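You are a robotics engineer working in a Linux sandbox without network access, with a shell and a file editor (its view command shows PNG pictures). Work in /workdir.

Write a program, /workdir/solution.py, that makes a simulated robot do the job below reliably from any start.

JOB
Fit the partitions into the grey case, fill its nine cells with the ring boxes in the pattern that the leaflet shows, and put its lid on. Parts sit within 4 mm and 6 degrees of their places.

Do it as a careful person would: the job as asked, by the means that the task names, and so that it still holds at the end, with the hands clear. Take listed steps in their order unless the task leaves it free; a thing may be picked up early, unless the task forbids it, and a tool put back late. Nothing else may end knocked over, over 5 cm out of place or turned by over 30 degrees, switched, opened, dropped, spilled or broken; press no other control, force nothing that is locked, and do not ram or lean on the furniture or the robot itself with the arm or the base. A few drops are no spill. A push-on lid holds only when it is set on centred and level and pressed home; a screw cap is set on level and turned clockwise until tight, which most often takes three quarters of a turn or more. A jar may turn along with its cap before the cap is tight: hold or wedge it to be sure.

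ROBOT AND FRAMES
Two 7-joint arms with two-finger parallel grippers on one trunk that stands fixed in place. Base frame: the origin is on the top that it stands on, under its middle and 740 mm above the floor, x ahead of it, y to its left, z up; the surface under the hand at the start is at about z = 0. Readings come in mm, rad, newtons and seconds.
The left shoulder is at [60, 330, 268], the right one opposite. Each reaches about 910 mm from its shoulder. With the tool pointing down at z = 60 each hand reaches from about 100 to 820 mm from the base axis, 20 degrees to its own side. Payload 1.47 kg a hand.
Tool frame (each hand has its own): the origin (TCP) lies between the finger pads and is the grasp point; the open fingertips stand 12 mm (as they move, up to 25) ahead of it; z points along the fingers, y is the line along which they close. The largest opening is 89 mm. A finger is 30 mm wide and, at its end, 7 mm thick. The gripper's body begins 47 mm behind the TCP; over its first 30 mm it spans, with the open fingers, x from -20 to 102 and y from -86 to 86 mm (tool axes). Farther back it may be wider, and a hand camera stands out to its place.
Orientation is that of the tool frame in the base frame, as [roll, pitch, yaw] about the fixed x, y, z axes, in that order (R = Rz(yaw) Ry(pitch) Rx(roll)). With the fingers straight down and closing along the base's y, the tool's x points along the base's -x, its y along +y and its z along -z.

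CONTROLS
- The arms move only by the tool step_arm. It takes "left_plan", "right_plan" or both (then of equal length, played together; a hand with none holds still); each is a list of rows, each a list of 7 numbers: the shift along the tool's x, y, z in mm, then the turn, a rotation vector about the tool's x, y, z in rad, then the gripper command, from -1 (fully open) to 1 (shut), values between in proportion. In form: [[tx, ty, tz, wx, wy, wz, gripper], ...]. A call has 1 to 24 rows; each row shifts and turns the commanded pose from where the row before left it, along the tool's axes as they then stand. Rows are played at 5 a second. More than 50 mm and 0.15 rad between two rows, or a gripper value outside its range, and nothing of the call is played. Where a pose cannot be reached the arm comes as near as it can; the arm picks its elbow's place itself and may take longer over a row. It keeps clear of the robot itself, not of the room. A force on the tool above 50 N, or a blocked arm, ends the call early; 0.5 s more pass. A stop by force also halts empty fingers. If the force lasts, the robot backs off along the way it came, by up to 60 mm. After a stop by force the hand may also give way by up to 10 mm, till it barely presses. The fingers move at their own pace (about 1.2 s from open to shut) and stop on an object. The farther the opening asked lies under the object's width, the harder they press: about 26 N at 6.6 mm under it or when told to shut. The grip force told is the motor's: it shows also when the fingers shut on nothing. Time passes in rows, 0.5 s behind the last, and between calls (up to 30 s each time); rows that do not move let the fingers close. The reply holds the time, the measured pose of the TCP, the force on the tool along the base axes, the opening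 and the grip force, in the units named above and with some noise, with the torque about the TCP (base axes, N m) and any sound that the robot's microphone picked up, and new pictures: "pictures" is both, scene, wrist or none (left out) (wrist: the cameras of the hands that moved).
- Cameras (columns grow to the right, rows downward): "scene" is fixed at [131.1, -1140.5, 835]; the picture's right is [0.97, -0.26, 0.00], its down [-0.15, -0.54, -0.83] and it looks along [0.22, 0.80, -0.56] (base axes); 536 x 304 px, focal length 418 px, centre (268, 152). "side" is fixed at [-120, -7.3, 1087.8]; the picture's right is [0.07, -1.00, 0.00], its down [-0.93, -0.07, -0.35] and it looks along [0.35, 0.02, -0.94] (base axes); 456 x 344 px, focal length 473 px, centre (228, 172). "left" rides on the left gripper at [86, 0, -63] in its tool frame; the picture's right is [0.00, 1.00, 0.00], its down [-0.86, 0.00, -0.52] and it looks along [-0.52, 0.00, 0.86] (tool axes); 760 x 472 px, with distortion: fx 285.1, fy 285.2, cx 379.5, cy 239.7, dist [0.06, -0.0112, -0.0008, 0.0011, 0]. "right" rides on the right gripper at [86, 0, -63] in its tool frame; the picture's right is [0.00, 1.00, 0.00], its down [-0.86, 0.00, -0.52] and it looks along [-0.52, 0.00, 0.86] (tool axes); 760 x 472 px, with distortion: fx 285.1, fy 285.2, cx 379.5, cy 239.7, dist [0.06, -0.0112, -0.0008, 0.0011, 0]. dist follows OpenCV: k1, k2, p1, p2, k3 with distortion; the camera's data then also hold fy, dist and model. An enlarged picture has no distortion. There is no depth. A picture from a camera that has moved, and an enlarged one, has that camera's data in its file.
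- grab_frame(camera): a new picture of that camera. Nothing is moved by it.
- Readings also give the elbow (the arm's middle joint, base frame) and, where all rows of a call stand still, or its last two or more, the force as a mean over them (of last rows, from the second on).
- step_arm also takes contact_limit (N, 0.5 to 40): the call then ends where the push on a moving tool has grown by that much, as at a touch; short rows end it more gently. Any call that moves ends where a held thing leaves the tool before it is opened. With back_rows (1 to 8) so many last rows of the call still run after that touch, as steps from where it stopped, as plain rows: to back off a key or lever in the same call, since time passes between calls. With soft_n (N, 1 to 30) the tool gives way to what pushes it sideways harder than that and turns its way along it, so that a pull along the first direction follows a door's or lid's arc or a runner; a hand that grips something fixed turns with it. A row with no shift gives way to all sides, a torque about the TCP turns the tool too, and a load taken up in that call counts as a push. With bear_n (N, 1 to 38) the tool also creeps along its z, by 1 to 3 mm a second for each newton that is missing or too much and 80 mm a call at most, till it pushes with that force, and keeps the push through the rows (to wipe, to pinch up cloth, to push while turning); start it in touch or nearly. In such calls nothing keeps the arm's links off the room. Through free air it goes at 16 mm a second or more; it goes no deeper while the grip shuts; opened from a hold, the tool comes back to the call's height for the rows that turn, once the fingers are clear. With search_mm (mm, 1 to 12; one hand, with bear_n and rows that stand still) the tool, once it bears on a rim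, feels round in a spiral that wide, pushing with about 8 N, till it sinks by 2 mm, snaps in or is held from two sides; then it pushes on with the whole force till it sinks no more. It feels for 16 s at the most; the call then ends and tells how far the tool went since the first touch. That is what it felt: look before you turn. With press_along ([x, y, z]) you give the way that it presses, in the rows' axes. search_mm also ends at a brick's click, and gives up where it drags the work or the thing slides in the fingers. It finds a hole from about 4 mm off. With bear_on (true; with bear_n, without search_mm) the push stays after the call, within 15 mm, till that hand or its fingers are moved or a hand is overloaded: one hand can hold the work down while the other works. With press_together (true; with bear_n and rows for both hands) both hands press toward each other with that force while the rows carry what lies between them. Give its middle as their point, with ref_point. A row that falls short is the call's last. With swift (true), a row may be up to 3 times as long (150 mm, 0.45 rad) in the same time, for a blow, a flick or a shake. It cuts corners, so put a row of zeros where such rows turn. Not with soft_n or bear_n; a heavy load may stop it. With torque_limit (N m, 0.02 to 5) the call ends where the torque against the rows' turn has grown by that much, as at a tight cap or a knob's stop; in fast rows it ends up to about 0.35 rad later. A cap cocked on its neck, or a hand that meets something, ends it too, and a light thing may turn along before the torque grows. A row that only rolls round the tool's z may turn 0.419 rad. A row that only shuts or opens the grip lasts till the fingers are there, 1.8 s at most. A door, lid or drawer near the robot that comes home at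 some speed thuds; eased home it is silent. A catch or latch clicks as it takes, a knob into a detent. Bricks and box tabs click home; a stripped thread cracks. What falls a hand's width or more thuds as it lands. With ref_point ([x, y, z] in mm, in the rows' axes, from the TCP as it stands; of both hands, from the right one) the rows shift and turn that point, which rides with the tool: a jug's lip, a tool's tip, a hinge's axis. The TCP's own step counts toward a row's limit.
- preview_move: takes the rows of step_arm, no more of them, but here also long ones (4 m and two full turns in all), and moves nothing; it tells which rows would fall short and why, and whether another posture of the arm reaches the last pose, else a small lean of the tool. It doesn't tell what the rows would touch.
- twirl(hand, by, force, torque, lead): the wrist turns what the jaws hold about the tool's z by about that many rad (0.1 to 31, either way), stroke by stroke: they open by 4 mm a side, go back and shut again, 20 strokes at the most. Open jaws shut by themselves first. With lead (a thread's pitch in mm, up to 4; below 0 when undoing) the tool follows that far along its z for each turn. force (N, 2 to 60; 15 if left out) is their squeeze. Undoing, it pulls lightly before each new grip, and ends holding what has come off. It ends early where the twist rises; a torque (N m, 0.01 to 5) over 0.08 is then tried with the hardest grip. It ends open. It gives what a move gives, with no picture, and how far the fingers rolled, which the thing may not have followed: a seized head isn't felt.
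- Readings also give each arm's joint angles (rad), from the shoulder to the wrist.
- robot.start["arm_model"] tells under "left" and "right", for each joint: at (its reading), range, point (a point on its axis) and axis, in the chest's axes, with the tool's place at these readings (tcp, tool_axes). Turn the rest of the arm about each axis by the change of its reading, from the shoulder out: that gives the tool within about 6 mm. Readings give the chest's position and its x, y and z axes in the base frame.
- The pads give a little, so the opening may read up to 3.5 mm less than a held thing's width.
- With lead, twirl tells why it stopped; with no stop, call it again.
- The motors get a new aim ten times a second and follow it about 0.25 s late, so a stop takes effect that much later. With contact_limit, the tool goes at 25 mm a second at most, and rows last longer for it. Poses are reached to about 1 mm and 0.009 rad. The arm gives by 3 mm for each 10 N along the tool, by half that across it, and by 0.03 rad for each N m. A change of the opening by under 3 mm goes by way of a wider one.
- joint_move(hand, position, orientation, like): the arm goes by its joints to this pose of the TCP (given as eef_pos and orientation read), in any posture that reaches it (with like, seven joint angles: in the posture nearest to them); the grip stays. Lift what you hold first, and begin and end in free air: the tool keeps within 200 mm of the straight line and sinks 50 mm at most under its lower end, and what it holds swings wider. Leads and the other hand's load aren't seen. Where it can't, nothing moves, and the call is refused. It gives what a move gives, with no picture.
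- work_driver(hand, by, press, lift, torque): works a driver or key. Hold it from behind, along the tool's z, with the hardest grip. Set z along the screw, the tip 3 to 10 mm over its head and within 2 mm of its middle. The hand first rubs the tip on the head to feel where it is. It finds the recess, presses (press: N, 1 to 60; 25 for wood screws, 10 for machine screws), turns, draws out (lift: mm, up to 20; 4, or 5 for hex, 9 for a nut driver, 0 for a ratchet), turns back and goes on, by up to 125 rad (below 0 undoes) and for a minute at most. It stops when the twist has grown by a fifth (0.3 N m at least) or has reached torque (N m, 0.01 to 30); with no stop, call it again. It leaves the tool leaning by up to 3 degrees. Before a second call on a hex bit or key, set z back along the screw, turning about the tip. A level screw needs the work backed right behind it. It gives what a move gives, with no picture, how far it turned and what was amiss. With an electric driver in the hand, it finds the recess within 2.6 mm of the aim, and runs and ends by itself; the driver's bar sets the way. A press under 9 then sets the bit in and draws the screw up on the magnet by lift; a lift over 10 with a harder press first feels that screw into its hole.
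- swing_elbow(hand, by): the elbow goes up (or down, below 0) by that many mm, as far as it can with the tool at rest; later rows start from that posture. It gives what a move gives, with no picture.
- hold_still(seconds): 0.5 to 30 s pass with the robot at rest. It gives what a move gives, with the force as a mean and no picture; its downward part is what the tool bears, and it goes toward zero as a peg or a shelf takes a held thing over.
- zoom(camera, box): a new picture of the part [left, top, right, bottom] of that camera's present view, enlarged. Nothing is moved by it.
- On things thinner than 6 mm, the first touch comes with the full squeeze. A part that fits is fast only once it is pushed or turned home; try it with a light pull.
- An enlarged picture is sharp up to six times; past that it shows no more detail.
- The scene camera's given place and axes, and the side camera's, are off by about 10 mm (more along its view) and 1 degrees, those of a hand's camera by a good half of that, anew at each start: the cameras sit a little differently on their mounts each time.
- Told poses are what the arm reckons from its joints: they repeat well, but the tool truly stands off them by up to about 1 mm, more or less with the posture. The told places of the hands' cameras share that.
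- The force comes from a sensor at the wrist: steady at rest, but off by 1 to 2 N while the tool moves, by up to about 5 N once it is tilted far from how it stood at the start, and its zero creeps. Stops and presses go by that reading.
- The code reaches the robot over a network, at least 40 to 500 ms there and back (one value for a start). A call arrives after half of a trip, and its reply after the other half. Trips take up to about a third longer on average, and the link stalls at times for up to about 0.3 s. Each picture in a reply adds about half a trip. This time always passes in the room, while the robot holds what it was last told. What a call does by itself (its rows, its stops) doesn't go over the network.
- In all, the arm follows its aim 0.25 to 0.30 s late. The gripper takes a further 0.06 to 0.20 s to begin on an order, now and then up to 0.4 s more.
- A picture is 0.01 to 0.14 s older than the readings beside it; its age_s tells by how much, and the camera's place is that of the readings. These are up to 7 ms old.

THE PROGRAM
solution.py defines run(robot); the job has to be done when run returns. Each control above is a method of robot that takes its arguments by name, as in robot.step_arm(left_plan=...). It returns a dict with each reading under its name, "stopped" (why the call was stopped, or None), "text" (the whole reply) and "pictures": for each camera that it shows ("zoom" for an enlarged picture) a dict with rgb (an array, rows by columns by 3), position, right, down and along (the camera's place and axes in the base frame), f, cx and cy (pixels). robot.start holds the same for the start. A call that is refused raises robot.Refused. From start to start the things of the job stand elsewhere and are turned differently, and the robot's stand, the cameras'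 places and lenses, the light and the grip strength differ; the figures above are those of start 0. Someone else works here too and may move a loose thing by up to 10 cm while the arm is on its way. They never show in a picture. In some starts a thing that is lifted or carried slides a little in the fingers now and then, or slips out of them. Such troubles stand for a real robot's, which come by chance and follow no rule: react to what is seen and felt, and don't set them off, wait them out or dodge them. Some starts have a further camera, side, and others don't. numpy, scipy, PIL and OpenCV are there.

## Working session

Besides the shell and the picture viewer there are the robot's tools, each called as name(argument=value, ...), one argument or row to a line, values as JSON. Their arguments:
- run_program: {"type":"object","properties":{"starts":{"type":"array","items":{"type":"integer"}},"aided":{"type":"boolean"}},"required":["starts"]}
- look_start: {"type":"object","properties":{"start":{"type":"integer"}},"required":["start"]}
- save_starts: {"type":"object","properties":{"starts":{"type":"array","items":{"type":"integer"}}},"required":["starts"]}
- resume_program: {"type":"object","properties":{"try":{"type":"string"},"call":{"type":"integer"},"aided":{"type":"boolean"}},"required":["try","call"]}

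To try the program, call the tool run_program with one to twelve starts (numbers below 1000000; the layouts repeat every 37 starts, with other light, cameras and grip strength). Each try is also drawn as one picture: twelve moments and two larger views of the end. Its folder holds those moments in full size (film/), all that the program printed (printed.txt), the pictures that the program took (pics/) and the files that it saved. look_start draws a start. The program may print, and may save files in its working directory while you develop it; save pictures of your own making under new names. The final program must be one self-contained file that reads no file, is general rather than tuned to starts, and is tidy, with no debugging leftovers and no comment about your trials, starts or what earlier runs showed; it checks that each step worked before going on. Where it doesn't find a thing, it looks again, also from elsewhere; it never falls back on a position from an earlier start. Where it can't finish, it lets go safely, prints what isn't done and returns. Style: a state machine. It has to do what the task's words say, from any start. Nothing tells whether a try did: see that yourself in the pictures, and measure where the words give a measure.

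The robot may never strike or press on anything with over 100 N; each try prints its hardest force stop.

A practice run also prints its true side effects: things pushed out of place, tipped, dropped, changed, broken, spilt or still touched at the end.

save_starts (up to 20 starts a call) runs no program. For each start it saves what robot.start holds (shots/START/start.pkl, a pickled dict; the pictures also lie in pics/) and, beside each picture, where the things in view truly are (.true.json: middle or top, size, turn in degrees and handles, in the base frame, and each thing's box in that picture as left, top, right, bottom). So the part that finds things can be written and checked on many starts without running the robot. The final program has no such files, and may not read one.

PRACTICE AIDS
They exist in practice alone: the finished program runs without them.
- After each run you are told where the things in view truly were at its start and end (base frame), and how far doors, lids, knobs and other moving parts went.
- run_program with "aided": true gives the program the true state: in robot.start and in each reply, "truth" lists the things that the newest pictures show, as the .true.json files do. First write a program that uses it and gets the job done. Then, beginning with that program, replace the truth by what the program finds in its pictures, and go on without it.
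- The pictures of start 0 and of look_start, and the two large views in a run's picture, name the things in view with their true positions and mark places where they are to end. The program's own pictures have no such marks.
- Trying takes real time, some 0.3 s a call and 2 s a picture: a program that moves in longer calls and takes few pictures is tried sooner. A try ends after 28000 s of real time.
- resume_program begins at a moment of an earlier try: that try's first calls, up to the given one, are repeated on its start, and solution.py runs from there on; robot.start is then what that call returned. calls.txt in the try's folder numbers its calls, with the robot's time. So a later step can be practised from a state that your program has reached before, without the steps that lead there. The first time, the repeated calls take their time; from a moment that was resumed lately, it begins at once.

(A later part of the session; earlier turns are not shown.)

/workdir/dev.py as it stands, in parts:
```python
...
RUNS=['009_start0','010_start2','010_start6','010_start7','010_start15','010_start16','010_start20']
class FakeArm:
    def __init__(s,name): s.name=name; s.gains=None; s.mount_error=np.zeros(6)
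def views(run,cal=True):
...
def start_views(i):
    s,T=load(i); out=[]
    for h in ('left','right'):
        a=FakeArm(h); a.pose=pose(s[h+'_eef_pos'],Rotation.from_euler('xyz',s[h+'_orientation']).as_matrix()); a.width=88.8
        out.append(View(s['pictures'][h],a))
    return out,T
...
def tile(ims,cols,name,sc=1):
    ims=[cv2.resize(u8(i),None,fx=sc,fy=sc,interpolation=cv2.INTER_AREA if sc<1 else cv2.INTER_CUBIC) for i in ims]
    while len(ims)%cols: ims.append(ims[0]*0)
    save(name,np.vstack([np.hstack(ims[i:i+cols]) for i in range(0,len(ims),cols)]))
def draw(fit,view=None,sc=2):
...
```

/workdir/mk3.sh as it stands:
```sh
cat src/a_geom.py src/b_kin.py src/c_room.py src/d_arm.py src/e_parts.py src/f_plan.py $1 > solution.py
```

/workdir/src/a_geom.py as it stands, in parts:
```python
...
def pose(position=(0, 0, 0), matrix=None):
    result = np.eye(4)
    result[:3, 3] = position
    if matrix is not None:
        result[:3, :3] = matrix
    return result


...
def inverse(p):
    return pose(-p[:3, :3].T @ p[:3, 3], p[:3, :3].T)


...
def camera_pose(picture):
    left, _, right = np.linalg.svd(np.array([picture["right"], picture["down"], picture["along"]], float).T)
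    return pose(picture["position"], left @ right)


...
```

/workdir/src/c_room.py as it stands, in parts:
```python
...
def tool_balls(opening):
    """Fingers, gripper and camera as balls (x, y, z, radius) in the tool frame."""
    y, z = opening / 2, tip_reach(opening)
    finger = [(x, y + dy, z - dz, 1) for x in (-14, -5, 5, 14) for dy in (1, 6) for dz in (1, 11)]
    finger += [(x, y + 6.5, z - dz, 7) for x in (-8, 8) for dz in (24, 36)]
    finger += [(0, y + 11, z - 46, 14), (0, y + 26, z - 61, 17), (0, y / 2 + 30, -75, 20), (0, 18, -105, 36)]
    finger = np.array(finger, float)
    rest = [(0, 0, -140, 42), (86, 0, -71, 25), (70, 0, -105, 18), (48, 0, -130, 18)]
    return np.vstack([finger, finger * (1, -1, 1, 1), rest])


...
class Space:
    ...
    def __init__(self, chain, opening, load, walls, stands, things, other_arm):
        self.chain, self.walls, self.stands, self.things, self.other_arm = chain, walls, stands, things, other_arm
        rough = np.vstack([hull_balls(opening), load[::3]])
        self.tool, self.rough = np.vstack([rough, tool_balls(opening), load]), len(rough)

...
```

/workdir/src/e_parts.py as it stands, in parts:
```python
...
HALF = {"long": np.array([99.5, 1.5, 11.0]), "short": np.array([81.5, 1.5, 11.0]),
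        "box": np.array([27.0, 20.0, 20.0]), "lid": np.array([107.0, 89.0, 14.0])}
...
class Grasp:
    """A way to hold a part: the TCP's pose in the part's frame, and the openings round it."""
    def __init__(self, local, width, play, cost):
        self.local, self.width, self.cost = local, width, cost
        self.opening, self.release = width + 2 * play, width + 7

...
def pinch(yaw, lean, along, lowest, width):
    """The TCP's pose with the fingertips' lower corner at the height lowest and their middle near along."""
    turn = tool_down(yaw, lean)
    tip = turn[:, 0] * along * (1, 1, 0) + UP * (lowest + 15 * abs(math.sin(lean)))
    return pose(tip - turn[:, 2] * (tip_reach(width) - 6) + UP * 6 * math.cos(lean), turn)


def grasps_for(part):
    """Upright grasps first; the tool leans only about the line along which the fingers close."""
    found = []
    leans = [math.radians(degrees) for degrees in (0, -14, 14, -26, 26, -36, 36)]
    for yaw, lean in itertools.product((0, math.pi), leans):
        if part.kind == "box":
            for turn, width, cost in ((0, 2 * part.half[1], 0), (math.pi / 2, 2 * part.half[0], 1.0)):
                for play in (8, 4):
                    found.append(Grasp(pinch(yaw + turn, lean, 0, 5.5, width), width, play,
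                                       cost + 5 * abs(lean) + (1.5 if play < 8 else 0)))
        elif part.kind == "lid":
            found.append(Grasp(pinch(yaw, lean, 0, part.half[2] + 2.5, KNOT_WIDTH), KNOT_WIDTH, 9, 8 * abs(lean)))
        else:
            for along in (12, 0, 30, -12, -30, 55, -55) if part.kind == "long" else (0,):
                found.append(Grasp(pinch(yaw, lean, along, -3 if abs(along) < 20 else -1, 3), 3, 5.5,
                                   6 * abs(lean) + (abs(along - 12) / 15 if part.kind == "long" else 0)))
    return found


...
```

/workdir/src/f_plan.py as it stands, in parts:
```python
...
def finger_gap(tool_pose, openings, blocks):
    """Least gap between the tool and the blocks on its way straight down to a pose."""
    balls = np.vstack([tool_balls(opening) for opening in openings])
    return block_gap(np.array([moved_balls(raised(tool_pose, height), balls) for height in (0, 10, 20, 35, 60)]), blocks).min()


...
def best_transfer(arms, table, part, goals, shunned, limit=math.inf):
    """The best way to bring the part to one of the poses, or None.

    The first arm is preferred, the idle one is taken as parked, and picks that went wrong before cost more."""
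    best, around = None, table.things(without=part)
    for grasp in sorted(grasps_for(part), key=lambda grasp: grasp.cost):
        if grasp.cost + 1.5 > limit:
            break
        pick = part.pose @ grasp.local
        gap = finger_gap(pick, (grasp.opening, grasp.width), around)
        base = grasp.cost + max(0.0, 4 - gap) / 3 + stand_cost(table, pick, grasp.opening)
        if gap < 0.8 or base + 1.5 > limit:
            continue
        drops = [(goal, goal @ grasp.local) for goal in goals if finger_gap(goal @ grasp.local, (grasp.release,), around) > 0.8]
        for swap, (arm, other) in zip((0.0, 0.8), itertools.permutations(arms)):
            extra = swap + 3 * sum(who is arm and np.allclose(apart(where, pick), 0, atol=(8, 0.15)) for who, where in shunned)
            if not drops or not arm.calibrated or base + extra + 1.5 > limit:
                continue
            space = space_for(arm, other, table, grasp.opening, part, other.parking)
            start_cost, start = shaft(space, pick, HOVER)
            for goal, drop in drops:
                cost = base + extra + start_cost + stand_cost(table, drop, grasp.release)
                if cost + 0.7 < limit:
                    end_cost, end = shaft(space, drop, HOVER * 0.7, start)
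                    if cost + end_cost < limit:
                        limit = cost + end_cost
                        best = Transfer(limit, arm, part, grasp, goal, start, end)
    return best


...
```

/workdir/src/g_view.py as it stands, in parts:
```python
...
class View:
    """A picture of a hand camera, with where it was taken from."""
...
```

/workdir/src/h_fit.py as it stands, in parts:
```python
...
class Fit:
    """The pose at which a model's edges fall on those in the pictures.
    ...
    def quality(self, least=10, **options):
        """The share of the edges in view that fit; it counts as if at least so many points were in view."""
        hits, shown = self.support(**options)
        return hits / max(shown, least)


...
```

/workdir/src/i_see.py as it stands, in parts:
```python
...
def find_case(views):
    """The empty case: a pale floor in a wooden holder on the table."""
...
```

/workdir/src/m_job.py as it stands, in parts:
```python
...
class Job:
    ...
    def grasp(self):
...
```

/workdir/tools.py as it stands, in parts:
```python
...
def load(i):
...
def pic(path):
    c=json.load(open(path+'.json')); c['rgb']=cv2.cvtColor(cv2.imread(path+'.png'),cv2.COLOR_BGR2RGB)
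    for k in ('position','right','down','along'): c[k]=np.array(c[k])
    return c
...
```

```bash
cd /workdir; cat runs/012_start0/printed.txt | cut -c1-230 | head -330
```

```text
[0s #0] find_case
    pic 0 call 3 tool [266.7   0.2 362. ]
    case [359.2  -6.5   0. ] yaw 0.8 tilt 0.0 leaflet [477.7  48.2   0. ] yaw 2.0 tilt 0.0 reach [733.8 570.7] [('right', False, array([0., 0., 0., 0., 0., 0.])), ('left', False, array([0., 0., 0., 0., 0., 0.]))]
    cpu 3.9
[6s #3] calibrate
    pic 1 call 5 tool [311.8 -79.6 262.2]
    pic 2 call 7 tool [340.   78.6 261.8]
    pic 3 call 9 tool [364.  -16.9 237.7]
    pic 4 call 11 tool [363.5   4.3 237.2]
    saw 5, known 5
      yellow ring box [405.3 183.4  20. ] err [0.3 0.4 0. ] yaw 0.6
      lid [ 499.8 -299.    14. ] err [ 1.8 -0.   0. ] yaw -0.4
      long partition [ 263.6 -264.1   17. ] err [0.6 0.9 0. ] yaw 0.0
      long partition [ 229.8 -264.2   17. ] err [0.8 0.8 0. ] yaw 0.0
      short partition [ 297.7 -264.1   17. ] err [0.7 0.9 0. ] yaw 0.1
    saw 5, known 8
      red ring box [335.5 399.1  20. ] err [0.5 0.1 0. ] yaw 0.2
      cream ring box [381. 315.  20.] err [ 0. -0.  0.] yaw 0.1
      cream ring box [503.6 338.9  20. ] err [0.6 0.9 0. ] yaw -0.3
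      yellow ring box [405.7 183.1  20. ] err [0.7 0.1 0. ] yaw 0.1
      lid [ 499.8 -299.    14. ] err [ 1.8 -0.   0. ] yaw -0.4
    saw 6, known 13
      blue ring box [191.6  10.9  20. ] err [-0.4  0.9  0. ] yaw -0.1
      blue ring box [159.4 211.3  20. ] err [-1.6  2.3  0. ] yaw -0.6
      green ring box [187.5 -70.   20. ] err [0.5 0.  0. ] yaw -0.2
      red ring box [191.7 101.6  20. ] err [-0.3  1.6  0. ] yaw 0.1
      green ring box [205. 311.  20.] err [-1.  4.  0.] yaw 0.8
      yellow ring box [405.9 184.6  20. ] err [0.9 1.6 0. ] yaw 0.0
    saw 3, known 13
      blue ring box [192.1  10.6  20. ] err [0.1 0.6 0. ] yaw -0.3
      red ring box [192.6 100.8  20. ] err [0.6 0.8 0. ] yaw 0.4
      green ring box [187.4 -70.1  20. ] err [ 0.4 -0.1  0. ] yaw -0.5
    pic 5 call 14 tool [377.6 -95.8 260.3]
    pic 6 call 16 tool [319.3  64.2 260.6]
    pic 7 call 18 tool [365.9 -19.9 235.7]
    pic 8 call 20 tool [369.4  -0.5 235.2]
    saw 2, known 13
      red ring box [192.4 100.5  20. ] err [0.4 0.5 0. ] yaw 0.2
      lid [ 498.6 -298.9   14. ] err [0.6 0.1 0. ] yaw -0.4
    saw 6, known 13
      blue ring box [161.7 208.6  20. ] err [ 0.7 -0.4  0. ] yaw -0.3
      green ring box [206.8 306.7  20. ] err [ 0.8 -0.3  0. ] yaw 0.5
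      red ring box [336.3 399.6  20. ] err [1.3 0.6 0. ] yaw 0.1
      red ring box [192.9 100.   20. ] err [0.9 0.  0. ] yaw 0.1
      cream ring box [381.7 315.1  20. ] err [0.7 0.1 0. ] yaw 0.3
      lid [ 497.4 -282.6   14. ] err [-0.6 16.4  0. ] yaw -0.6
    saw 4, known 13
      blue ring box [191.7  10.2  20. ] err [-0.3  0.2  0. ] yaw -0.2
      green ring box [187.4 -70.5  20. ] err [ 0.4 -0.5  0. ] yaw -0.5
      red ring box [192.9 100.   20. ] err [0.9 0.  0. ] yaw 0.1
      green ring box [206.8 306.7  20. ] err [ 0.8 -0.3  0. ] yaw 0.5
    saw 3, known 13
      blue ring box [192.1  10.   20. ] err [0.1 0.  0. ] yaw -0.4
      red ring box [192.5 100.   20. ] err [0.5 0.  0. ] yaw 0.2
      green ring box [187.4 -70.5  20. ] err [ 0.4 -0.5  0. ] yaw -0.6
    case [365.1 -10.3   0. ] yaw 0.0 tilt 0.0 leaflet [486.  48.   0.] yaw 0.0 tilt 0.0 reach [740.5 582.5] [('left', True, array([ 0.3, -6.8,  3.2,  0.3, -0.3,  0.6])), ('right', True, array([-0.1,  1.5, -2. , -0.5, -0.5,  0.6]))
    cpu 20.3
[47s #20] choose
    -> long partition at (28, 0) in the case: left cost 1.4 from [ 263.6 -264.1   17. ] yaw -90.0 tilt 0.0 grasp [12.  -0.  21.7] w 3 open 14.0 tilt 0
[47s #20] approach
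    pic 9 call 23 tool [ 263.8 -276.9  113.6]
    measure long partition: [ 263.2 -265.6   17. ] yaw -89.9 tilt 0.0 err [ 0.2 -0.6  0. ] yaw 0.1
    saw 0, known 13
[62s #23] reach
    pic 10 call 25 tool [ 263.7 -278.4   39.2]
    measure long partition: [ 263.6 -265.8   17. ] yaw -90.0 tilt 0.0 err [ 0.6 -0.8  0. ] yaw -0.0
[66s #25] grasp
[71s #27] carry
[74s #28] line_up
    pic 11 call 30 tool [393.7 -23.2  68.2]
    held: [393.9 -10.7  46.3] yaw -89.8 tilt 0.3 err [ 0.9 -0.7  0.3] yaw 0.2 vs expected [-0.5  0.2  0. ] yaw -0.0 tilt 0.0
    case ok True moved [ 0.2 -0.3] -0.03 err [ 0.3 -0.6] -0.01
[76s #30] set_partition
    #31 stopped step_arm: stopped in row 15 (left hand): the force on the tool changed by as much as was asked; the commanded pose now lies on the row's line, as far along as the tool got pos [393.6 -23.5  35.9] F [-0.3  0.4  0.8]
    lowered: gap -0.1 F [-0.3  0.4  0.8] T [ 2. -1. -1.]
[80s #31] release
[83s #33] verify
    pic 12 call 35 tool [333.3 -24.4  96.4]
    case ok True moved [ 0.4 -0.6] -0.04 err [ 0.7 -1.2] -0.05
    in_place True: [-0.2 -0.9  0.1] yaw 0.2 tilt 1.0
[84s #35] choose
    -> long partition at (-28, 0) in the case: left cost 1.7 from [ 229.8 -264.2   17. ] yaw -90.0 tilt 0.0 grasp [12.  -0.  21.7] w 3 open 14.0 tilt 0
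[84s #35] approach
    pic 13 call 38 tool [ 230.4 -277.1  114. ]
    measure long partition: [ 229.3 -265.4   17. ] yaw -89.9 tilt 0.0 err [ 0.3 -0.4  0. ] yaw 0.1
    saw 0, known 13
[88s #38] reach
    pic 14 call 40 tool [ 229.9 -278.1   38.9]
    measure long partition: [ 229.7 -265.8   17. ] yaw -90.0 tilt 0.0 err [ 0.7 -0.8  0. ] yaw -0.0
[92s #40] grasp
[98s #42] carry
[100s #43] line_up
    pic 15 call 45 tool [338.  -22.9  67.4]
    held: [338.2 -10.6  45.9] yaw -90.0 tilt 0.1 err [ 1.2 -0.6 -0.1] yaw 0.0 vs expected [-0.7  0.2  0. ] yaw 0.1 tilt 0.0
    case ok True moved [-0.1  0.2] 0.02 err [ 0.6 -1. ] -0.03
[101s #45] set_partition
    #46 stopped step_arm: stopped in row 15 (left hand): the force on the tool changed by as much as was asked; the commanded pose now lies on the row's line, as far along as the tool got pos [337.4 -23.5  35.6] F [-0.2  0.2  0.8]
    lowered: gap -0.0 F [-0.2  0.2  0.8] T [ 7. -2. -2.]
[105s #46] release
[108s #48] verify
    pic 16 call 50 tool [397.4 -24.5  96.5]
    case ok True moved [-0.3 -0.1] 0.01 err [ 0.3 -1.1] -0.02
    in_place True: [-0.5 -0.3  1.7] yaw 0.0 tilt 0.2
[110s #50] choose
    -> short partition at (0, 34) in the case: left cost 1.6 from [ 297.7 -264.1   17. ] yaw -89.9 tilt 0.0 grasp [ 0.   0.  21.7] w 3 open 14.0 tilt 0
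[110s #50] approach
    pic 17 call 53 tool [ 298.6 -264.1  113.9]
    measure short partition: [ 297.4 -265.4   17. ] yaw -89.8 tilt 0.0 err [ 0.4 -0.4  0. ] yaw 0.2
    saw 0, known 13
[114s #53] reach
    pic 18 call 55 tool [ 297.1 -266.2   39.1]
    measure short partition: [ 297.5 -266.    17. ] yaw -90.1 tilt 0.0 err [ 0.5 -1.   0. ] yaw -0.1
[119s #55] grasp
[124s #57] carry
[127s #58] line_up
    pic 19 call 60 tool [365.6  22.7  68.7]
    held: [365.2  23.   46.6] yaw -0.3 tilt 0.1 err [ 1.2 -0.   0.6] yaw -0.3 vs expected [-1.   0.2 -0. ] yaw -0.1 tilt 0.0
    case ok True moved [0.2 0.1] 0.01 err [ 0.5 -1. ] -0.01
[128s #60] set_partition
    #61 stopped step_arm: stopped in row 17 (left hand): the force on the tool changed by as much as was asked; the commanded pose now lies on the row's line, as far along as the tool got pos [366.4  22.8  36. ] F [-0.4  0.5  0.4]
    lowered: gap -0.1 F [-0.4  0.5  0.4] T [-2. -4.  0.]
[133s #61] release
[136s #63] verify
    pic 20 call 65 tool [366.7 -37.5  96.3]
    case ok True moved [ 0.3 -0. ] -0.02 err [-0.2 -1. ] -0.03
    in_place True: [0.4 0.1 0.1] yaw 0.1 tilt 1.0
[137s #65] choose
[137s #65] search
    pic 21 call 67 tool [ 294.1 -266.8  240.9]
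    saw 4, known 14
      blue ring box [192.1  10.   20. ] err [0.1 0.  0. ] yaw -0.4
      green ring box [187.1 -69.8  20. ] err [0.1 0.2 0. ] yaw -0.3
      red ring box [192.5 100.   20. ] err [0.5 0.  0. ] yaw 0.2
      short partition [ 331.  -265.2   17. ] err [ 0.  -0.2  0. ] yaw 0.0
[140s #67] choose
    -> short partition at (0, -34) in the case: left cost 1.6 from [ 331.  -265.2   17. ] yaw -90.0 tilt 0.0 grasp [ 0.   0.  21.7] w 3 open 14.0 tilt 0
[140s #67] approach
    pic 22 call 70 tool [ 331.6 -266.   113.8]
    measure short partition: [ 331.4 -265.3   17. ] yaw -89.9 tilt 0.0 err [ 0.4 -0.3  0. ] yaw 0.1
    saw 0, known 14
[145s #70] reach
    pic 23 call 72 tool [ 331.6 -265.9   39.5]
    measure short partition: [ 331.7 -265.8   17. ] yaw -90.0 tilt 0.0 err [ 0.7 -0.8  0. ] yaw -0.0
[150s #72] grasp
[154s #74] carry
[157s #75] line_up
    pic 24 call 77 tool [366.  -45.9  68.6]
    held: [365.8 -45.9  46.3] yaw -0.0 tilt 0.2 err [ 0.8 -0.9  0.3] yaw -0.0 vs expected [-0.8 -0.1  0. ] yaw 0.1 tilt 0.0
    case ok True moved [0.2 0.1] 0.05 err [ 0.  -0.9] 0.02
[158s #77] set_partition
    #78 stopped step_arm: stopped in row 17 (left hand): the force on the tool changed by as much as was asked; the commanded pose now lies on the row's line, as far along as the tool got pos [366.7 -44.9  36.6] F [-0.8  0.1  0.2]
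    lowered: gap 0.3 F [-0.8  0.1  0.2] T [ 1. -2.  2.]
[163s #78] release
[166s #80] verify
    pic 25 call 82 tool [366.9  14.5  96.6]
    case ok True moved [-0.2 -0.1] -0.02 err [-0.2 -1.1] -0.00
    in_place True: [ 0.8 -0.6  1.7] yaw 0.1 tilt 0.1
[168s #82] choose
    -> blue ring box at (56, 68) in the case: left cost 1.3 from [192.1  10.   20. ] yaw 108.6 tilt 0.0 grasp [ 0.   0.  29.5] w 40.0 open 56.0 tilt 0
[168s #82] approach
    pic 26 call 85 tool [192.7   9.3 124.4]
    measure blue ring box: [192.2   9.9  20. ] yaw 108.8 tilt 0.0 err [ 0.2 -0.1  0. ] yaw -0.2
    saw 3, known 14
[172s #85] reach
    pic 27 call 87 tool [192.8   9.4  50.5]
[176s #87] grasp
[182s #89] carry
[184s #90] line_up
    pic 28 call 92 tool [422.6  55.8 105.3]
    held: [422.6  56.5  74.9] yaw 89.7 tilt 0.1 err [ 0.6 -0.5 -0.1] yaw -0.3 vs expected [ 0.3 -0.1 -0.2] yaw -0.2 tilt 0.1
    case ok True moved [ 0.4 -0.5] -0.03 err [ 0.1 -1.5] -0.04
[184s #92] set_box
    #93 stopped step_arm: stopped in row 16 (left hand): the force on the tool changed by as much as was asked; the commanded pose now lies on the row's line, as far along as the tool got pos [422.3  55.5  53.3] F [-0.1  0.   0.2]
    lowered: gap -0.0 F [-0.1  0.   0.2] T [ 2.  1. -1.]
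[189s #93] release
[192s #95] verify
    pic 29 call 96 tool [422.5  54.8 113.3]
    case ok True moved [-0.4 -0.3] 0.02 err [-0.2 -1.9] -0.01
    measure blue ring box: [422.6  54.9  23. ] yaw 89.9 tilt 0.0 err [ 0.6 -1.1  0. ] yaw -0.1
    in_place True: [-1.2 -0.8  0. ] yaw -0.1 tilt 0.0
[192s #96] choose
    -> green ring box at (56, 0) in the case: left cost 1.0 from [187.8 -70.7  20. ] yaw 59.6 tilt 0.0 grasp [ 0.   0.  29.5] w 40.0 open 56.0 tilt 0
[192s #96] approach
    pic 30 call 99 tool [189.2 -71.  124.4]
    measure green ring box: [187.8 -70.4  20. ] yaw 59.6 tilt 0.0 err [ 0.8 -0.4  0. ] yaw -0.4
    saw 1, known 14
[196s #99] reach
    pic 31 call 101 tool [188.  -71.   49.9]
[201s #101] grasp
[207s #103] carry
[208s #104] line_up
    pic 32 call 106 tool [422.1 -12.8 105.4]
    held: [422.1 -11.4  74.6] yaw 89.6 tilt 0.5 err [ 0.1  0.6 -0.4] yaw -0.4 vs expected [ 1.5  0.  -0.9] yaw -0.3 tilt 0.5
    case ok True moved [0.1 0.8] 0.05 err [-0.2 -1.1] 0.03
[209s #106] set_box
    #107 stopped step_arm: stopped in row 16 (left hand): the force on the tool changed by as much as was asked; the commanded pose now lies on the row's line, as far along as the tool got pos [421.6 -12.7  53.2] F [-0.1 -0.1  0.1
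    lowered: gap -0.6 F [-0.1 -0.1  0.1] T [ 4. -1.  0.]
[214s #107] release
[216s #109] verify
    pic 33 call 110 tool [421.6 -13.3 113.2]
    case ok True moved [-0.1  0.1] -0.00 err [-0.3 -1. ] 0.03
    measure green ring box: [421.8 -13.1  23. ] yaw 90.3 tilt 0.0 err [-0.2 -0.1  0. ] yaw 0.3
    in_place True: [-2.2 -0.1  0. ] yaw 0.3 tilt 0.0
[216s #110] choose
    -> red ring box at (56, -68) in the case: left cost 1.7 from [336.3 399.6  20. ] yaw 142.1 tilt 0.0 grasp [ 0.   0.  29.5] w 40.0 open 56.0 tilt 0
[216s #110] approach
    pic 34 call 113 tool [336.8 399.3 124.9]
    measure red ring box: [335.9 399.   20. ] yaw 141.9 tilt 0.0 err [ 0.9 -0.   0. ] yaw -0.1
    saw 3, known 14
[220s #113] reach
    pic 35 call 115 tool [336.4 398.3  49.8]
[225s #115] grasp
[231s #117] carry
[233s #118] line_up
    pic 36 call 120 tool [421.9 -79.6 105.6]
    held: [421.9 -78.5  75.4] yaw 89.7 tilt 0.3 err [-0.1  0.5 -0.6] yaw -0.3 vs expected [ 1.5 -0.  -0.6] yaw -0.3 tilt 0.3
    case ok True moved [ 0.  -0.2] -0.02 err [-0.2 -1.2] 0.01
[234s #120] set_box
    #121 stopped step_arm: stopped in row 16 (left hand): the force on the tool changed by as much as was asked; the commanded pose now lies on the row's line, as far along as the tool got pos [422.5 -80.1  52.8] F [-0.4  0.3  0.7
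    lowered: gap -0.4 F [-0.4  0.3  0.7] T [ 9.  4. -1.]
[238s #121] release
[241s #123] verify
    pic 37 call 124 tool [422.  -80.2 113.2]
    case ok True moved [ 0.3 -0. ] -0.03 err [ 0.1 -1.2] -0.02
    measure red ring box: [423.1 -80.   23. ] yaw 89.9 tilt 0.0 err [ 0.1 -0.   0. ] yaw -0.1
    in_place True: [-0.8 -1.1  0. ] yaw -0.1 tilt 0.0
[241s #124] choose
    -> cream ring box at (0, 68) in the case: left cost 1.3 from [381.5 314.7  20. ] yaw 156.3 tilt 0.0 grasp [ 0.   0.  29.5] w 40.0 open 56.0 tilt 0
[241s #124] approach
    pic 38 call 127 tool [381.6 314.5 124.7]
    measure cream ring box: [380.9 314.8  20. ] yaw 156.3 tilt 0.0 err [-0.1 -0.2  0. ] yaw 0.3
    saw 3, known 14
[245s #127] reach
    pic 39 call 129 tool [381.7 314.2  49.6]
[249s #129] grasp
[255s #131] carry
[256s #132] line_up
    pic 40 call 134 tool [366.6  56.3 105.5]
    held: [366.5  56.7  75.8] yaw 90.0 tilt 0.8 err [ 0.5 -0.3  0.8] yaw -0.0 vs expected [0.6 0.1 0.2] yaw 0.0 tilt 0.8
    case ok True moved [-0.5  0.4] 0.06 err [-0.5 -0.8] 0.04
[257s #134] set_box
    #135 stopped step_arm: stopped in row 16 (left hand): the force on the tool changed by as much as was asked; the commanded pose now lies on the row's line, as far along as the tool got pos [365.5  56.7  53. ] F [-0.1  0.3  0.5
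    lowered: gap 0.3 F [-0.1  0.3  0.5] T [ 0.  2. -1.]
[261s #135] release
[265s #137] verify
    pic 41 call 138 tool [365.1  55.6 113.5]
    case ok True moved [ 0.3 -0.2] 0.02 err [-0.2 -1.1] 0.05
    measure cream ring box: [366.   56.6  23. ] yaw 89.7 tilt 0.0 err [ 0.  -0.4  0. ] yaw -0.3
    in_place True: [-0.3 -0.3  0. ] yaw -0.3 tilt 0.0
[265s #138] choose
    -> yellow ring box at (0, 0) in the case: left cost 1.1 from [405.5 182.2  20. ] yaw 88.9 tilt 0.0 grasp [ 0.   0.  29.5] w 40.0 open 56.0 tilt 0
[265s #138] approach
    pic 42 call 141 tool [406.  182.  124.7]
    measure yellow ring box: [405.8 182.5  20. ] yaw 89.1 tilt 0.0 err [ 0.8 -0.5  0. ] yaw 0.1
    saw 2, known 14
[268s #141] reach
    pic 43 call 143 tool [405.7 181.9  49.3]
[272s #143] grasp
[278s #145] carry
[280s #146] line_up
    pic 44 call 148 tool [366.1 -11.5 105.3]
    held: [366.2 -10.5  75.1] yaw 90.0 tilt 0.2 err [0.2 0.5 0.1] yaw -0.0 vs expected [ 1.3 -0.  -0.5] yaw 0.1 tilt 0.3
    case ok True moved [0.  0.2] -0.04 err [-0.2 -0.9] 0.02
[282s #148] set_box
    #149 stopped step_arm: stopped in row 16 (left hand): the force on the tool changed by as much as was asked; the commanded pose now lies on the row's line, as far along as the tool got pos [365.8 -12.   52.8] F [-0.1 -0.1  0.5
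    lowered: gap -0.3 F [-0.1 -0.1  0.5] T [ 5. -1.  0.]
[286s #149] release
[289s #151] verify
    pic 45 call 152 tool [366.6 -13.  113.1]
    case ok True moved [-0.1 -0.1] 0.01 err [-0.2 -1. ] 0.03
    measure yellow ring box: [366.3 -11.9  23. ] yaw 89.9 tilt 0.0 err [0.3 0.1 0. ] yaw -0.1
    in_place True: [-0.9 -0.5  0. ] yaw -0.2 tilt 0.0
[289s #152] choose
    -> cream ring box at (0, -68) in the case: left cost 1.3 from [503.5 337.8  20. ] yaw 58.5 tilt 0.0 grasp [ 0.   0.  29.5] w 40.0 open 56.0 tilt 0
[289s #152] approach
    pic 46 call 157 tool [504.3 336.8 125.3]
    measure cream ring box: [504.  337.7  20. ] yaw 58.4 tilt 0.0 err [ 1.  -0.3  0. ] yaw -0.6
    saw 1, known 14
[295s #157] reach
    pic 47 call 159 tool [503.8 337.   49.8]
[299s #159] grasp
[305s #161] carry
[310s #164] line_up
    pic 48 call 166 tool [366.4 -79.8 105.1]
    held: [366.5 -79.7  75.5] yaw 90.1 tilt 0.3 err [ 0.5 -0.7  0.5] yaw 0.1 vs expected [ 0.5 -0.2  0.1] yaw 0.0 tilt 0.4
    case ok True moved [ 0.1 -0.1] -0.09 err [-0.1 -1.1] -0.06
[311s #166] set_box
    #167 stopped step_arm: stopped in row 16 (left hand): the force on the tool changed by as much as was asked; the commanded pose now lies on the row's line, as far along as the tool got pos [366.1 -79.4  52.8] F [-0.2  0.2  0.2
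    lowered: gap 0.2 F [-0.2  0.2  0.2] T [ 3. -1. -1.]
[315s #167] release
[318s #169] verify
    pic 49 call 170 tool [365.9 -79.2 113.7]
    case ok True moved [0.1 0. ] -0.00 err [-0.  -1.1] -0.06
    measure cream ring box: [366.6 -79.   23. ] yaw 89.9 tilt 0.0 err [ 0.6 -0.   0. ] yaw -0.1
    in_place True: [ 0.1 -0.7  0. ] yaw -0.0 tilt 0.0
[318s #170] choose
    -> red ring box at (-56, 68) in the case: left cost 2.1 from [192.6 100.6  20. ] yaw 158.0 tilt 0.0 grasp [ 0.   0.  29.5] w 40.0 open 56.0 tilt 0
[318s #170] approach
    pic 50 call 173 tool [193.2 100.3 124.5]
    measure red ring box: [192.2 100.2  20. ] yaw 158.3 tilt 0.0 err [0.2 0.2 0. ] yaw 0.3
    saw 3, known 14
[323s #173] reach
    pic 51 call 175 tool [193.2  99.9  50.1]
[327s #175] grasp
[333s #177] carry
[335s #178] line_up
    pic 52 call 180 tool [310.2  56.1 105.2]
    held: [310.4  57.2  74.8] yaw 90.0 tilt 0.5 err [ 0.4  0.2 -0.2] yaw 0.0 vs expected [ 1.2 -0.3 -0.3] yaw 0.1 tilt 0.5
    case ok True moved [-0.2  0.1] 0.11 err [-0.2 -1. ] 0.05
[336s #180] set_box
    #181 stopped step_arm: stopped in row 16 (left hand): the force on the tool changed by as much as was asked; the commanded pose now lies on the row's line, as far along as the tool got pos [309.9  55.8  53.3] F [-0.3  0.   0.4
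    lowered: gap -0.1 F [-0.3  0.   0.4] T [ 3. -3. -1.]
[341s #181] release
[343s #183] verify
    pic 53 call 184 tool [310.3  54.8 113.4]
    case ok True moved [0.1 0. ] -0.00 err [-0.1 -1. ] 0.04
    measure red ring box: [310.1  55.7  23. ] yaw 89.8 tilt 0.0 err [ 0.1 -0.3  0. ] yaw -0.2
    in_place True: [-1.2 -0.2  0. ] yaw -0.2 tilt 0.0
[343s #184] choose
    -> green ring box at (-56, 0) in the case: right cost 3.5 from [206.4 307.2  20. ] yaw 88.6 tilt 0.0 grasp [ 0.   0.  27.6] w 54.0 open 70.0 tilt 0
[343s #184] approach
    pic 54 call 189 tool [208.  307.4 123.4]
    measure green ring box: [207.3 306.6  20. ] yaw 88.5 tilt 0.0 err [ 1.3 -0.4  0. ] yaw 0.5
    saw 2, known 14
[355s #189] reach
    pic 55 call 191 tool [209.  305.9  48.9]
[359s #191] grasp
[366s #193] carry
[368s #194] line_up
    pic 56 call 196 tool [311.6 -10.4 103.3]
```

View /workdir/runs/012_start0/film.png

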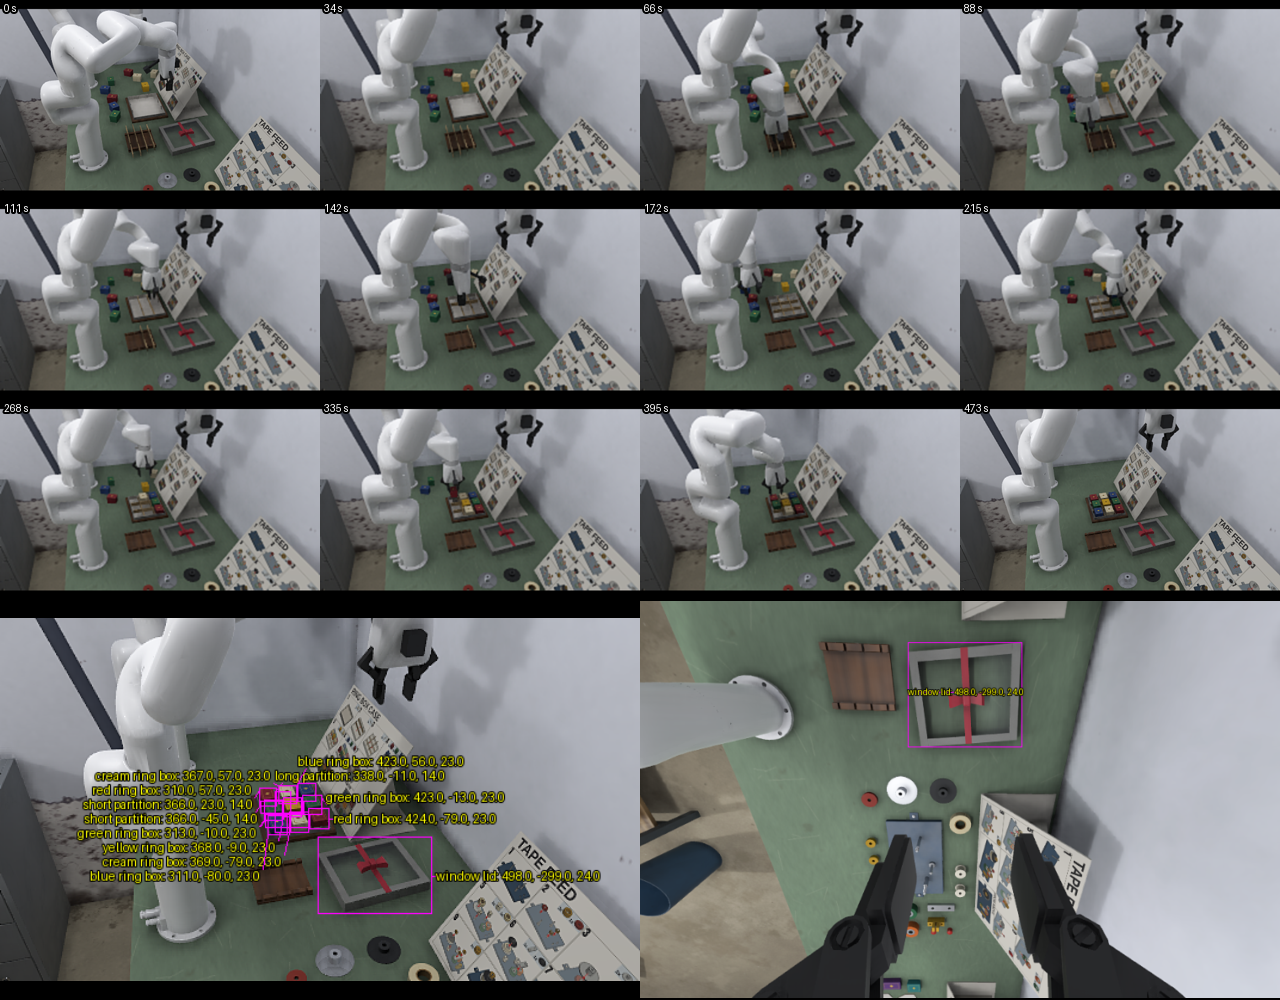

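```bash
cd /workdir; cat runs/012_start0/printed.txt | cut -c1-260 | sed -n 328,440p
```

```text
[366s #193] carry
[368s #194] line_up
    pic 56 call 196 tool [311.6 -10.4 103.3]
    held: [308.7 -10.8  73.1] yaw 89.6 tilt 1.3 err [-0.3  0.2 -0.9] yaw -0.4 vs expected [-0.3  3.  -1.9] yaw -0.2 tilt 1.1
    case ok True moved [0.8 0.7] 0.13 err [ 0.8 -0.3] 0.17
[369s #196] set_box
    #197 stopped step_arm: stopped in row 15 (right hand): the force on the tool changed by as much as was asked; the commanded pose now lies on the row's line, as far along as the tool got pos [313.4  -9.6  57.5] F [0.1 0.2 0. ] w 52.8
    lowered: gap 4.2 F [0.1 0.2 0. ] T [1. 1. 1.]
[373s #197] release
[376s #199] verify
    pic 57 call 200 tool [314.5  -9.8 118.1]
    case ok True moved [-0.3 -0.1] -0.01 err [ 0.4 -0.4] 0.16
    measure green ring box: [313.9  -9.8  23. ] yaw 90.2 tilt 0.0 err [0.9 0.2 0. ] yaw 0.2
    in_place False: [ 0.8 -3.5  0. ] yaw 0.0 tilt 0.0
verify: the green ring box does not sit right
[376s #200] recover
[376s #200] choose
    -> green ring box at (-56, 0) in the case: right cost 3.4 from [313.9  -9.8  23. ] yaw 90.2 tilt 0.0 grasp [ 0.   0.  29.5] w 40.0 open 48.0 tilt 0
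[376s #200] approach
    pic 58 call 203 tool [315.2 -10.7 128.4]
    measure green ring box: [313.2 -10.   23. ] yaw 90.3 tilt 0.0 err [0.2 0.  0. ] yaw 0.3
    saw 7, known 14
[380s #203] reach
    #204 stopped step_arm: stopped in row 8 (right hand): the force on the tool changed by as much as was asked; the commanded pose now lies on the row's line, as far along as the tool got pos [313.4  -9.6  58.2] F [-0.2  0.7  0.5] w 48.0
reach: the fingers did not get down to the green ring box
[385s #204] recover
[387s #205] choose
    -> green ring box at (-56, 0) in the case: right cost 3.4 from [313.2 -10.   23. ] yaw 90.3 tilt 0.0 grasp [ 0.   0.  29.5] w 40.0 open 48.0 tilt 0
[387s #205] approach
    pic 59 call 207 tool [313.7 -10.7 127.5]
    measure green ring box: [313.1 -10.1  23. ] yaw 90.1 tilt 0.0 err [ 0.1 -0.1  0. ] yaw 0.1
    saw 7, known 14
[388s #207] reach
    #208 stopped step_arm: stopped in row 9 (right hand): the force on the tool changed by as much as was asked; the commanded pose now lies on the row's line, as far along as the tool got pos [313.1  -9.8  58. ] F [-0.1  0.5  0.7] w 48.0
reach: the fingers did not get down to the green ring box
[393s #208] recover
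[394s #209] choose
    -> blue ring box at (-56, -68) in the case: right cost 1.6 from [162.1 208.4  20. ] yaw 156.1 tilt 0.0 grasp [ 0.   0.  29.5] w 40.0 open 56.0 tilt 0
[394s #209] approach
    pic 60 call 212 tool [164.1 208.2 125.2]
    measure blue ring box: [162.2 208.4  20. ] yaw 155.8 tilt 0.0 err [ 1.2 -0.6  0. ] yaw -0.2
    saw 1, known 14
[398s #212] reach
    pic 61 call 214 tool [164.3 208.8  50.4]
[403s #214] grasp
[408s #216] carry
[410s #217] line_up
    pic 62 call 219 tool [312.1 -78.9 106.1]
    held: [311.6 -77.2  75.1] yaw 90.3 tilt 0.5 err [ 0.6 -0.2  0.1] yaw 0.3 vs expected [ 2.3  0.4 -1.1] yaw -0.0 tilt 0.4
    case ok True moved [-0.4 -0.7] -0.11 err [ 0.  -1.1] 0.06
[411s #219] set_box
    #220 stopped step_arm: stopped in row 16 (right hand): the force on the tool changed by as much as was asked; the commanded pose now lies on the row's line, as far along as the tool got pos [310.7 -80.6  53.4] F [ 0.1 -0.1  0.3] w 39.3
    lowered: gap -0.6 F [ 0.1 -0.1  0.3] T [-5.  5.  1.]
[416s #220] release
[419s #222] verify
    pic 63 call 223 tool [311.7 -82.  114.3]
    case ok True moved [-0.   0.2] 0.04 err [ 0.  -0.9] 0.10
    measure blue ring box: [311.3 -80.5  23. ] yaw 90.4 tilt 0.0 err [ 0.3 -0.5  0. ] yaw 0.4
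    in_place True: [-1.4 -1.2  0. ] yaw 0.3 tilt 0.0
[419s #223] choose
    -> green ring box at (-56, 0) in the case: right cost 3.4 from [313.1 -10.1  23. ] yaw 90.1 tilt 0.0 grasp [ 0.   0.  29.5] w 40.0 open 48.0 tilt 0
[419s #223] approach
    pic 64 call 226 tool [314.3 -10.8 127.9]
    measure green ring box: [313.3 -10.3  23. ] yaw 90.4 tilt 0.0 err [ 0.3 -0.3  0. ] yaw 0.4
    saw 8, known 14
[422s #226] reach
    #227 stopped step_arm: stopped in row 8 (right hand): the force on the tool changed by as much as was asked; the commanded pose now lies on the row's line, as far along as the tool got pos [313.2 -10.3  58.5] F [-0.1  0.8  0. ] w 48.0
reach: the fingers did not get down to the green ring box
[427s #227] recover
[429s #228] choose
    -> green ring box at (-56, 0) in the case: right cost 3.4 from [313.3 -10.3  23. ] yaw 90.4 tilt 0.0 grasp [ 0.   0.  29.5] w 40.0 open 48.0 tilt 0
[429s #228] approach
    pic 65 call 230 tool [314.1 -10.5 129. ]
    measure green ring box: [313.1  -9.8  23. ] yaw 90.1 tilt 0.0 err [0.1 0.2 0. ] yaw 0.1
    saw 8, known 14
[430s #230] reach
    #231 stopped step_arm: stopped in row 8 (right hand): the force on the tool changed by as much as was asked; the commanded pose now lies on the row's line, as far along as the tool got pos [313.   -9.3  58.2] F [-0.4  0.4  0.7] w 48.0
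reach: the fingers did not get down to the green ring box
[434s #231] recover
[436s #232] choose
    -> green ring box at (-56, 0) in the case: right cost 3.4 from [313.1  -9.8  23. ] yaw 90.1 tilt 0.0 grasp [ 0.   0.  29.5] w 40.0 open 48.0 tilt 0
[436s #232] approach
    pic 66 call 234 tool [314.4 -10.6 128.5]
    measure green ring box: [313. -10.  23.] yaw 90.2 tilt 0.0 err [0. 0. 0.] yaw 0.2
    saw 8, known 14
[437s #234] reach
    #235 stopped step_arm: stopped in row 8 (right hand): the force on the tool changed by as much as was asked; the commanded pose now lies on the row's line, as far along as the tool got pos [313.8  -9.3  58.3] F [0.  0.9 0.6] w 48.0
reach: the fingers did not get down to the green ring box
[442s #235] recover
[444s #236] choose
    -> green ring box at (-56, 0) in the case: right cost 3.3 from [313. -10.  23.] yaw 90.2 tilt 0.0 grasp [ 0.   0.  29.5] w 40.0 open 48.0 tilt 0
[444s #236] approach
    pic 67 call 238 tool [314.3 -10.5 128.5]
    measure green ring box: [313.2  -9.8  23. ] yaw 90.2 tilt 0.0 err [0.2 0.2 0. ] yaw 0.2
    saw 8, known 14
[445s #238] reach
    #239 stopped step_arm: stopped in row 8 (right hand): the force on the tool changed by as much as was asked; the commanded pose now lies on the row's line, as far along as the tool got pos [312.8  -9.5  58.3] F [0.  0.3 0.5] w 48.0
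reach: the fingers did not get down to the green ring box
[450s #239] recover
[452s #240] choose
    -> green ring box at (-56, 0) in the case: right cost 3.3 from [313.2  -9.8  23. ] yaw 90.2 tilt 0.0 grasp [ 0.   0.  29.5] w 40.0 open 48.0 tilt 0
[452s #240] approach
    pic 68 call 242 tool [313.8 -10.7 128.9]
    measure green ring box: [313.2  -9.8  23. ] yaw 90.1 tilt 0.0 err [0.2 0.2 0. ] yaw 0.1
    saw 8, known 14
[453s #242] reach
    #243 stopped step_arm: stopped in row 8 (right hand): the force on the tool changed by as much as was asked; the commanded pose now lies on the row's line, as far along as the tool got pos [313.2  -9.4  58.3] F [-0.3 -0.3  0.6] w 48.0
reach: the fingers did not get down to the green ring box
[458s #243] recover
[459s #244] choose
    -> green ring box at (-56, 0) in the case: right cost 3.3 from [313.2  -9.8  23. ] yaw 90.1 tilt 0.0 grasp [ 0.   0.  29.5] w 40.0 open 48.0 tilt 0
[459s #244] approach
    pic 69 call 246 tool [314.1 -10.3 128.6]
```

```bash
cd /workdir; python - <<'EOF'
from dev import *
for i in range(37):
    s,T=load(i)
    n=[x['name'] for x in T]
    print(i,sum('ring box' in x for x in n),sum('partition' in x for x in n),'window lid' in n,'trade case' in n,'case leaflet' in n,[x for x in n if not any(k in x for k in ('ring box','partition','window lid','trade case','case leaflet'))][:5])
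s,T=load(0); print(s.keys()); print({k:v for k,v in s['pictures']['left'].items() if k!='rgb'}); print(T[-1])
EOF
ls runs/012_start0/pics | sed -n 1,14p; tail -3 runs/012_start0/calls.txt | cut -c1-200
```

```text
0 9 4 True True True []
1 9 4 True True True []
2 9 4 True True True []
3 9 4 True True True []
4 9 4 True True True []
5 9 4 True True True []
6 9 4 True True True []
7 9 4 True True True []
8 9 4 True True True []
9 9 4 True True True []
10 9 4 True True True []
11 9 4 True True True []
12 9 4 True True True []
13 9 4 True True True []
14 9 4 True True True []
15 9 4 True True True []
16 9 4 True True True []
17 9 4 True True True []
18 9 4 True True True []
19 9 4 True True True []
20 9 4 True False False ['keeper disc', 'small tape reel']
21 9 4 True True True []
22 9 4 True True True []
23 9 4 True True True []
24 9 4 True True True []
25 9 4 True True True []
26 9 4 True True True []
27 9 4 True True True []
28 9 4 True True True []
29 9 4 True True True []
30 9 4 True True True []
31 9 4 True True True []
32 9 4 True True True []
33 9 4 True True True []
34 9 4 True True True []
35 9 4 True True True []
36 9 4 True True True []
dict_keys(['stopped', 'text', 't', 'left_eef_pos', 'left_orientation', 'left_contact_force', 'left_wrist_torque', 'left_grip_width', 'left_grip_force', 'left_joint angles', 'left_elbow', 'right_eef_pos', 'right_orientation', 'right_contact_force', 'right_wrist_torque', 'right_grip_width', 'right_grip_force', 'right_joint angles', 'right_elbow', 'chest position', 'chest axes', 'pictures', 'arm_model'])
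{'position': array([296.1, 261. , 369.2]), 'right': array([-0.,  1.,  0.]), 'down': array([0.86, 0.  , 0.52]), 'along': array([ 0.52,  0.  , -0.86]), 'f': 285.1, 'cx': 379.5, 'cy': 239.7, 'fy': 285.2, 'dist': array([ 0.06, -0.01, -0.  ,  0.  ,  0.  ]), 'model': 'radial', 'age_s': 0.017}
{'name': 'case leaflet', 'centre': [578.0, 47.0, 133.0], 'size': [420.0, 193.0, 265.0], 'yaw': -89.0, 'tilt': 0, 'foot_top_z': [0.0, 265.0], 'box': [136, 0, 321, 106]}
000_left.json
000_left.png
000_right.json
000_right.png
000_scene.json
000_scene.png
000_side.json
000_side.png
004_right.json
004_right.png
006_right.json
006_right.png
009_right.json
009_right.png
247 465.3 s step_arm
248 467.0 s step_arm
249 472.6 s joint_move
```

```bash
cd /workdir; python - <<'EOF'
import re
def sub(f,a,b,n=1):
    s=open('src/'+f).read(); assert s.count(a)>=1,(f,a); assert n==0 or s.count(a)==n,(f,a,s.count(a)); open('src/'+f,'w').write(s.replace(a,b))
sub('c_room.py','''    finger = [(x, y + dy, z - dz, 1) for x in (-14, -5, 5, 14) for dy in (1, 6) for dz in (1, 11)]
    finger += [(x, y + 6.5, z - dz, 7) for x in (-8, 8) for dz in (24, 36)]''',
'''    finger = [(x, y + dy, z - dz, 1) for x in (-14, -5, 5, 14) for dy, dz in ((1, 1), (6, 1), (1, 11), (13, 8.7))]
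    finger += [(x, y + 7, z - dz, 7) for x in (-8, 8) for dz in (24, 36)]''')
sub('e_parts.py','''        self.opening, self.release = width + 2 * play, width + 7''','''        self.opening, self.release = width + 2 * play, width + min(play, 3.5 if width > 30 else 7)''')
sub('e_parts.py','''                for play in (8, 4):
                    found.append(Grasp(pinch(yaw + turn, lean, 0, 5.5, width), width, play,
                                       cost + 5 * abs(lean) + (1.5 if play < 8 else 0)))''','''                for depth, play, worse in ((14.5, 8, 0), (14.5, 4, 1.5), (6.2, 4, 2.5)):
                    found.append(Grasp(pinch(yaw + turn, lean, 0, part.half[2] - depth, width), width, play,
                                       cost + worse + 5 * abs(lean)))''')
sub('f_plan.py','''        drops = [(goal, goal @ grasp.local) for goal in goals if finger_gap(goal @ grasp.local, (grasp.release,), around) > 0.8]''',
'''        drops = [(goal, goal @ grasp.local) for goal in goals if finger_gap(goal @ grasp.local, (grasp.width,), around) > 0.5]''')
EOF
cat >> tools.py <<'EOF'
def sub(f,a,b,n=1):
    s=open('/workdir/src/'+f).read(); assert s.count(a)>=1,(f,a); assert n==0 or s.count(a)==n,(f,a,s.count(a)); open('/workdir/src/'+f,'w').write(s.replace(a,b))
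EOF
python - <<'EOF'
import re
s=open('/workdir/dev.py').read()
s=s.replace("def __init__(s,name): s.name=name; s.gains=None; s.mount_error=np.zeros(6)","def __init__(s,name): s.name=name; s.gains=None; s.mount_error=np.zeros(6); s.mount=MOUNT")
s=s.replace("class FakeArm:","_s=load(0)[0]\nMOUNT=inverse(pose(_s['left_eef_pos'],Rotation.from_euler('xyz',_s['left_orientation']).as_matrix()))@camera_pose(_s['pictures']['left'])\nclass FakeArm:")
s+='''
def views2(run):
    d='/workdir/runs/'+run
    L=pickle.load(open(d+'/log2.pkl','rb'))
    F=[f[:-5] for f in sorted(glob.glob(d+'/pics/*.json'),key=lambda f:int(os.path.basename(f).split('_')[0])) if 'true' not in f and not os.path.basename(f).startswith('000')]
    assert len(F)==len(L),(len(F),len(L))
    last={r['arm']:r['mount_error'] for r in L}
    for r,f in zip(L,F):
        def mk(r=r,f=f,cal=True):
            a=FakeArm(r['arm']); a.mount=r['mount']; a.gains=r['gains']; a.width=r['width']; a.mount_error=last[r['arm']].copy()*cal
            t=r['told']
            return View(dict(rgb=pic(f)['rgb'],position=t[:3,3],right=t[:3,0],down=t[:3,1],along=t[:3,2],f=r['focal'][0],fy=r['focal'][1],cx=r['centre'][0],cy=r['centre'][1],dist=r['dist']),a)
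        r['view']=mk; r['file']=f
    return L
'''
open('/workdir/dev.py','w').write(s)
EOF
cat > t1.py <<'EOF'
from dev import *
L=views2('012_start0')
ims=[]
for i in (12,16,20,25):
    r=L[i]; v=r['view'](); kind,_,place=r['part']
    half=HALF[kind]
    fit=Fit([v], functools.partial(outline, half, any_card), place, (1, 0.5, 3, 0, 0.03, 0.003), (6, 3))
    print(i,fit.change,fit.quality(30))
    ims.append(draw(fit)[0:700,200:1320])
tile(ims,2,'a.png',0.85)
for i in range(37):
    V,T=start_views(i); f=find_case(V)
    print(i,None if f is None else f.start[:2,3],end='; ')
EOF
python t1.py
```

```text
12 [0.87 1.09 0.34 0.   0.01 0.  ] 0.9130434782608695
16 [ 0.69 -0.03  1.79  0.    0.    0.  ] 0.9090909090909091
20 [ 0.67  0.09 -0.04  0.    0.02  0.  ] 0.7368421052631579
25 [ 0.49 -0.63  1.84  0.   -0.    0.  ] 0.75
0 None; 1 None; 2 [ 356.82 -119.4 ]; 3 [314.2  -15.55]; 4 [362.62 -59.72]; 5 None; 6 [363.4 133.3]; 7 [361.32 142.32]; 8 [367.01  48.31]; 9 [365.19 -50.57]; 10 [368.22 -54.2 ]; 11 [353.78 -56.  ]; 12 None; 13 [365.08 140.72]; 14 [326.13 -16.78]; 15 [366.14 -12.08]; 16 [ 300.14 -114.91]; 17 None; 18 [361.34 -62.75]; 19 None; 20 [320.91 382.82]; 21 [315.85 -10.66]; 22 [371.03 -59.97]; 23 [370.94  35.42]; 24 None; 25 [373.71 -60.83]; 26 [363.12 -63.93]; 27 [374.46 -54.26]; 28 [363.99  -6.9 ]; 29 None; 30 [316.28 -57.37]; 31 [360.86 -60.71]; 32 None; 33 [366.28 -51.72]; 34 [355.73 -56.98]; 35 None; 36 [362.14 -64.25]; 
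```

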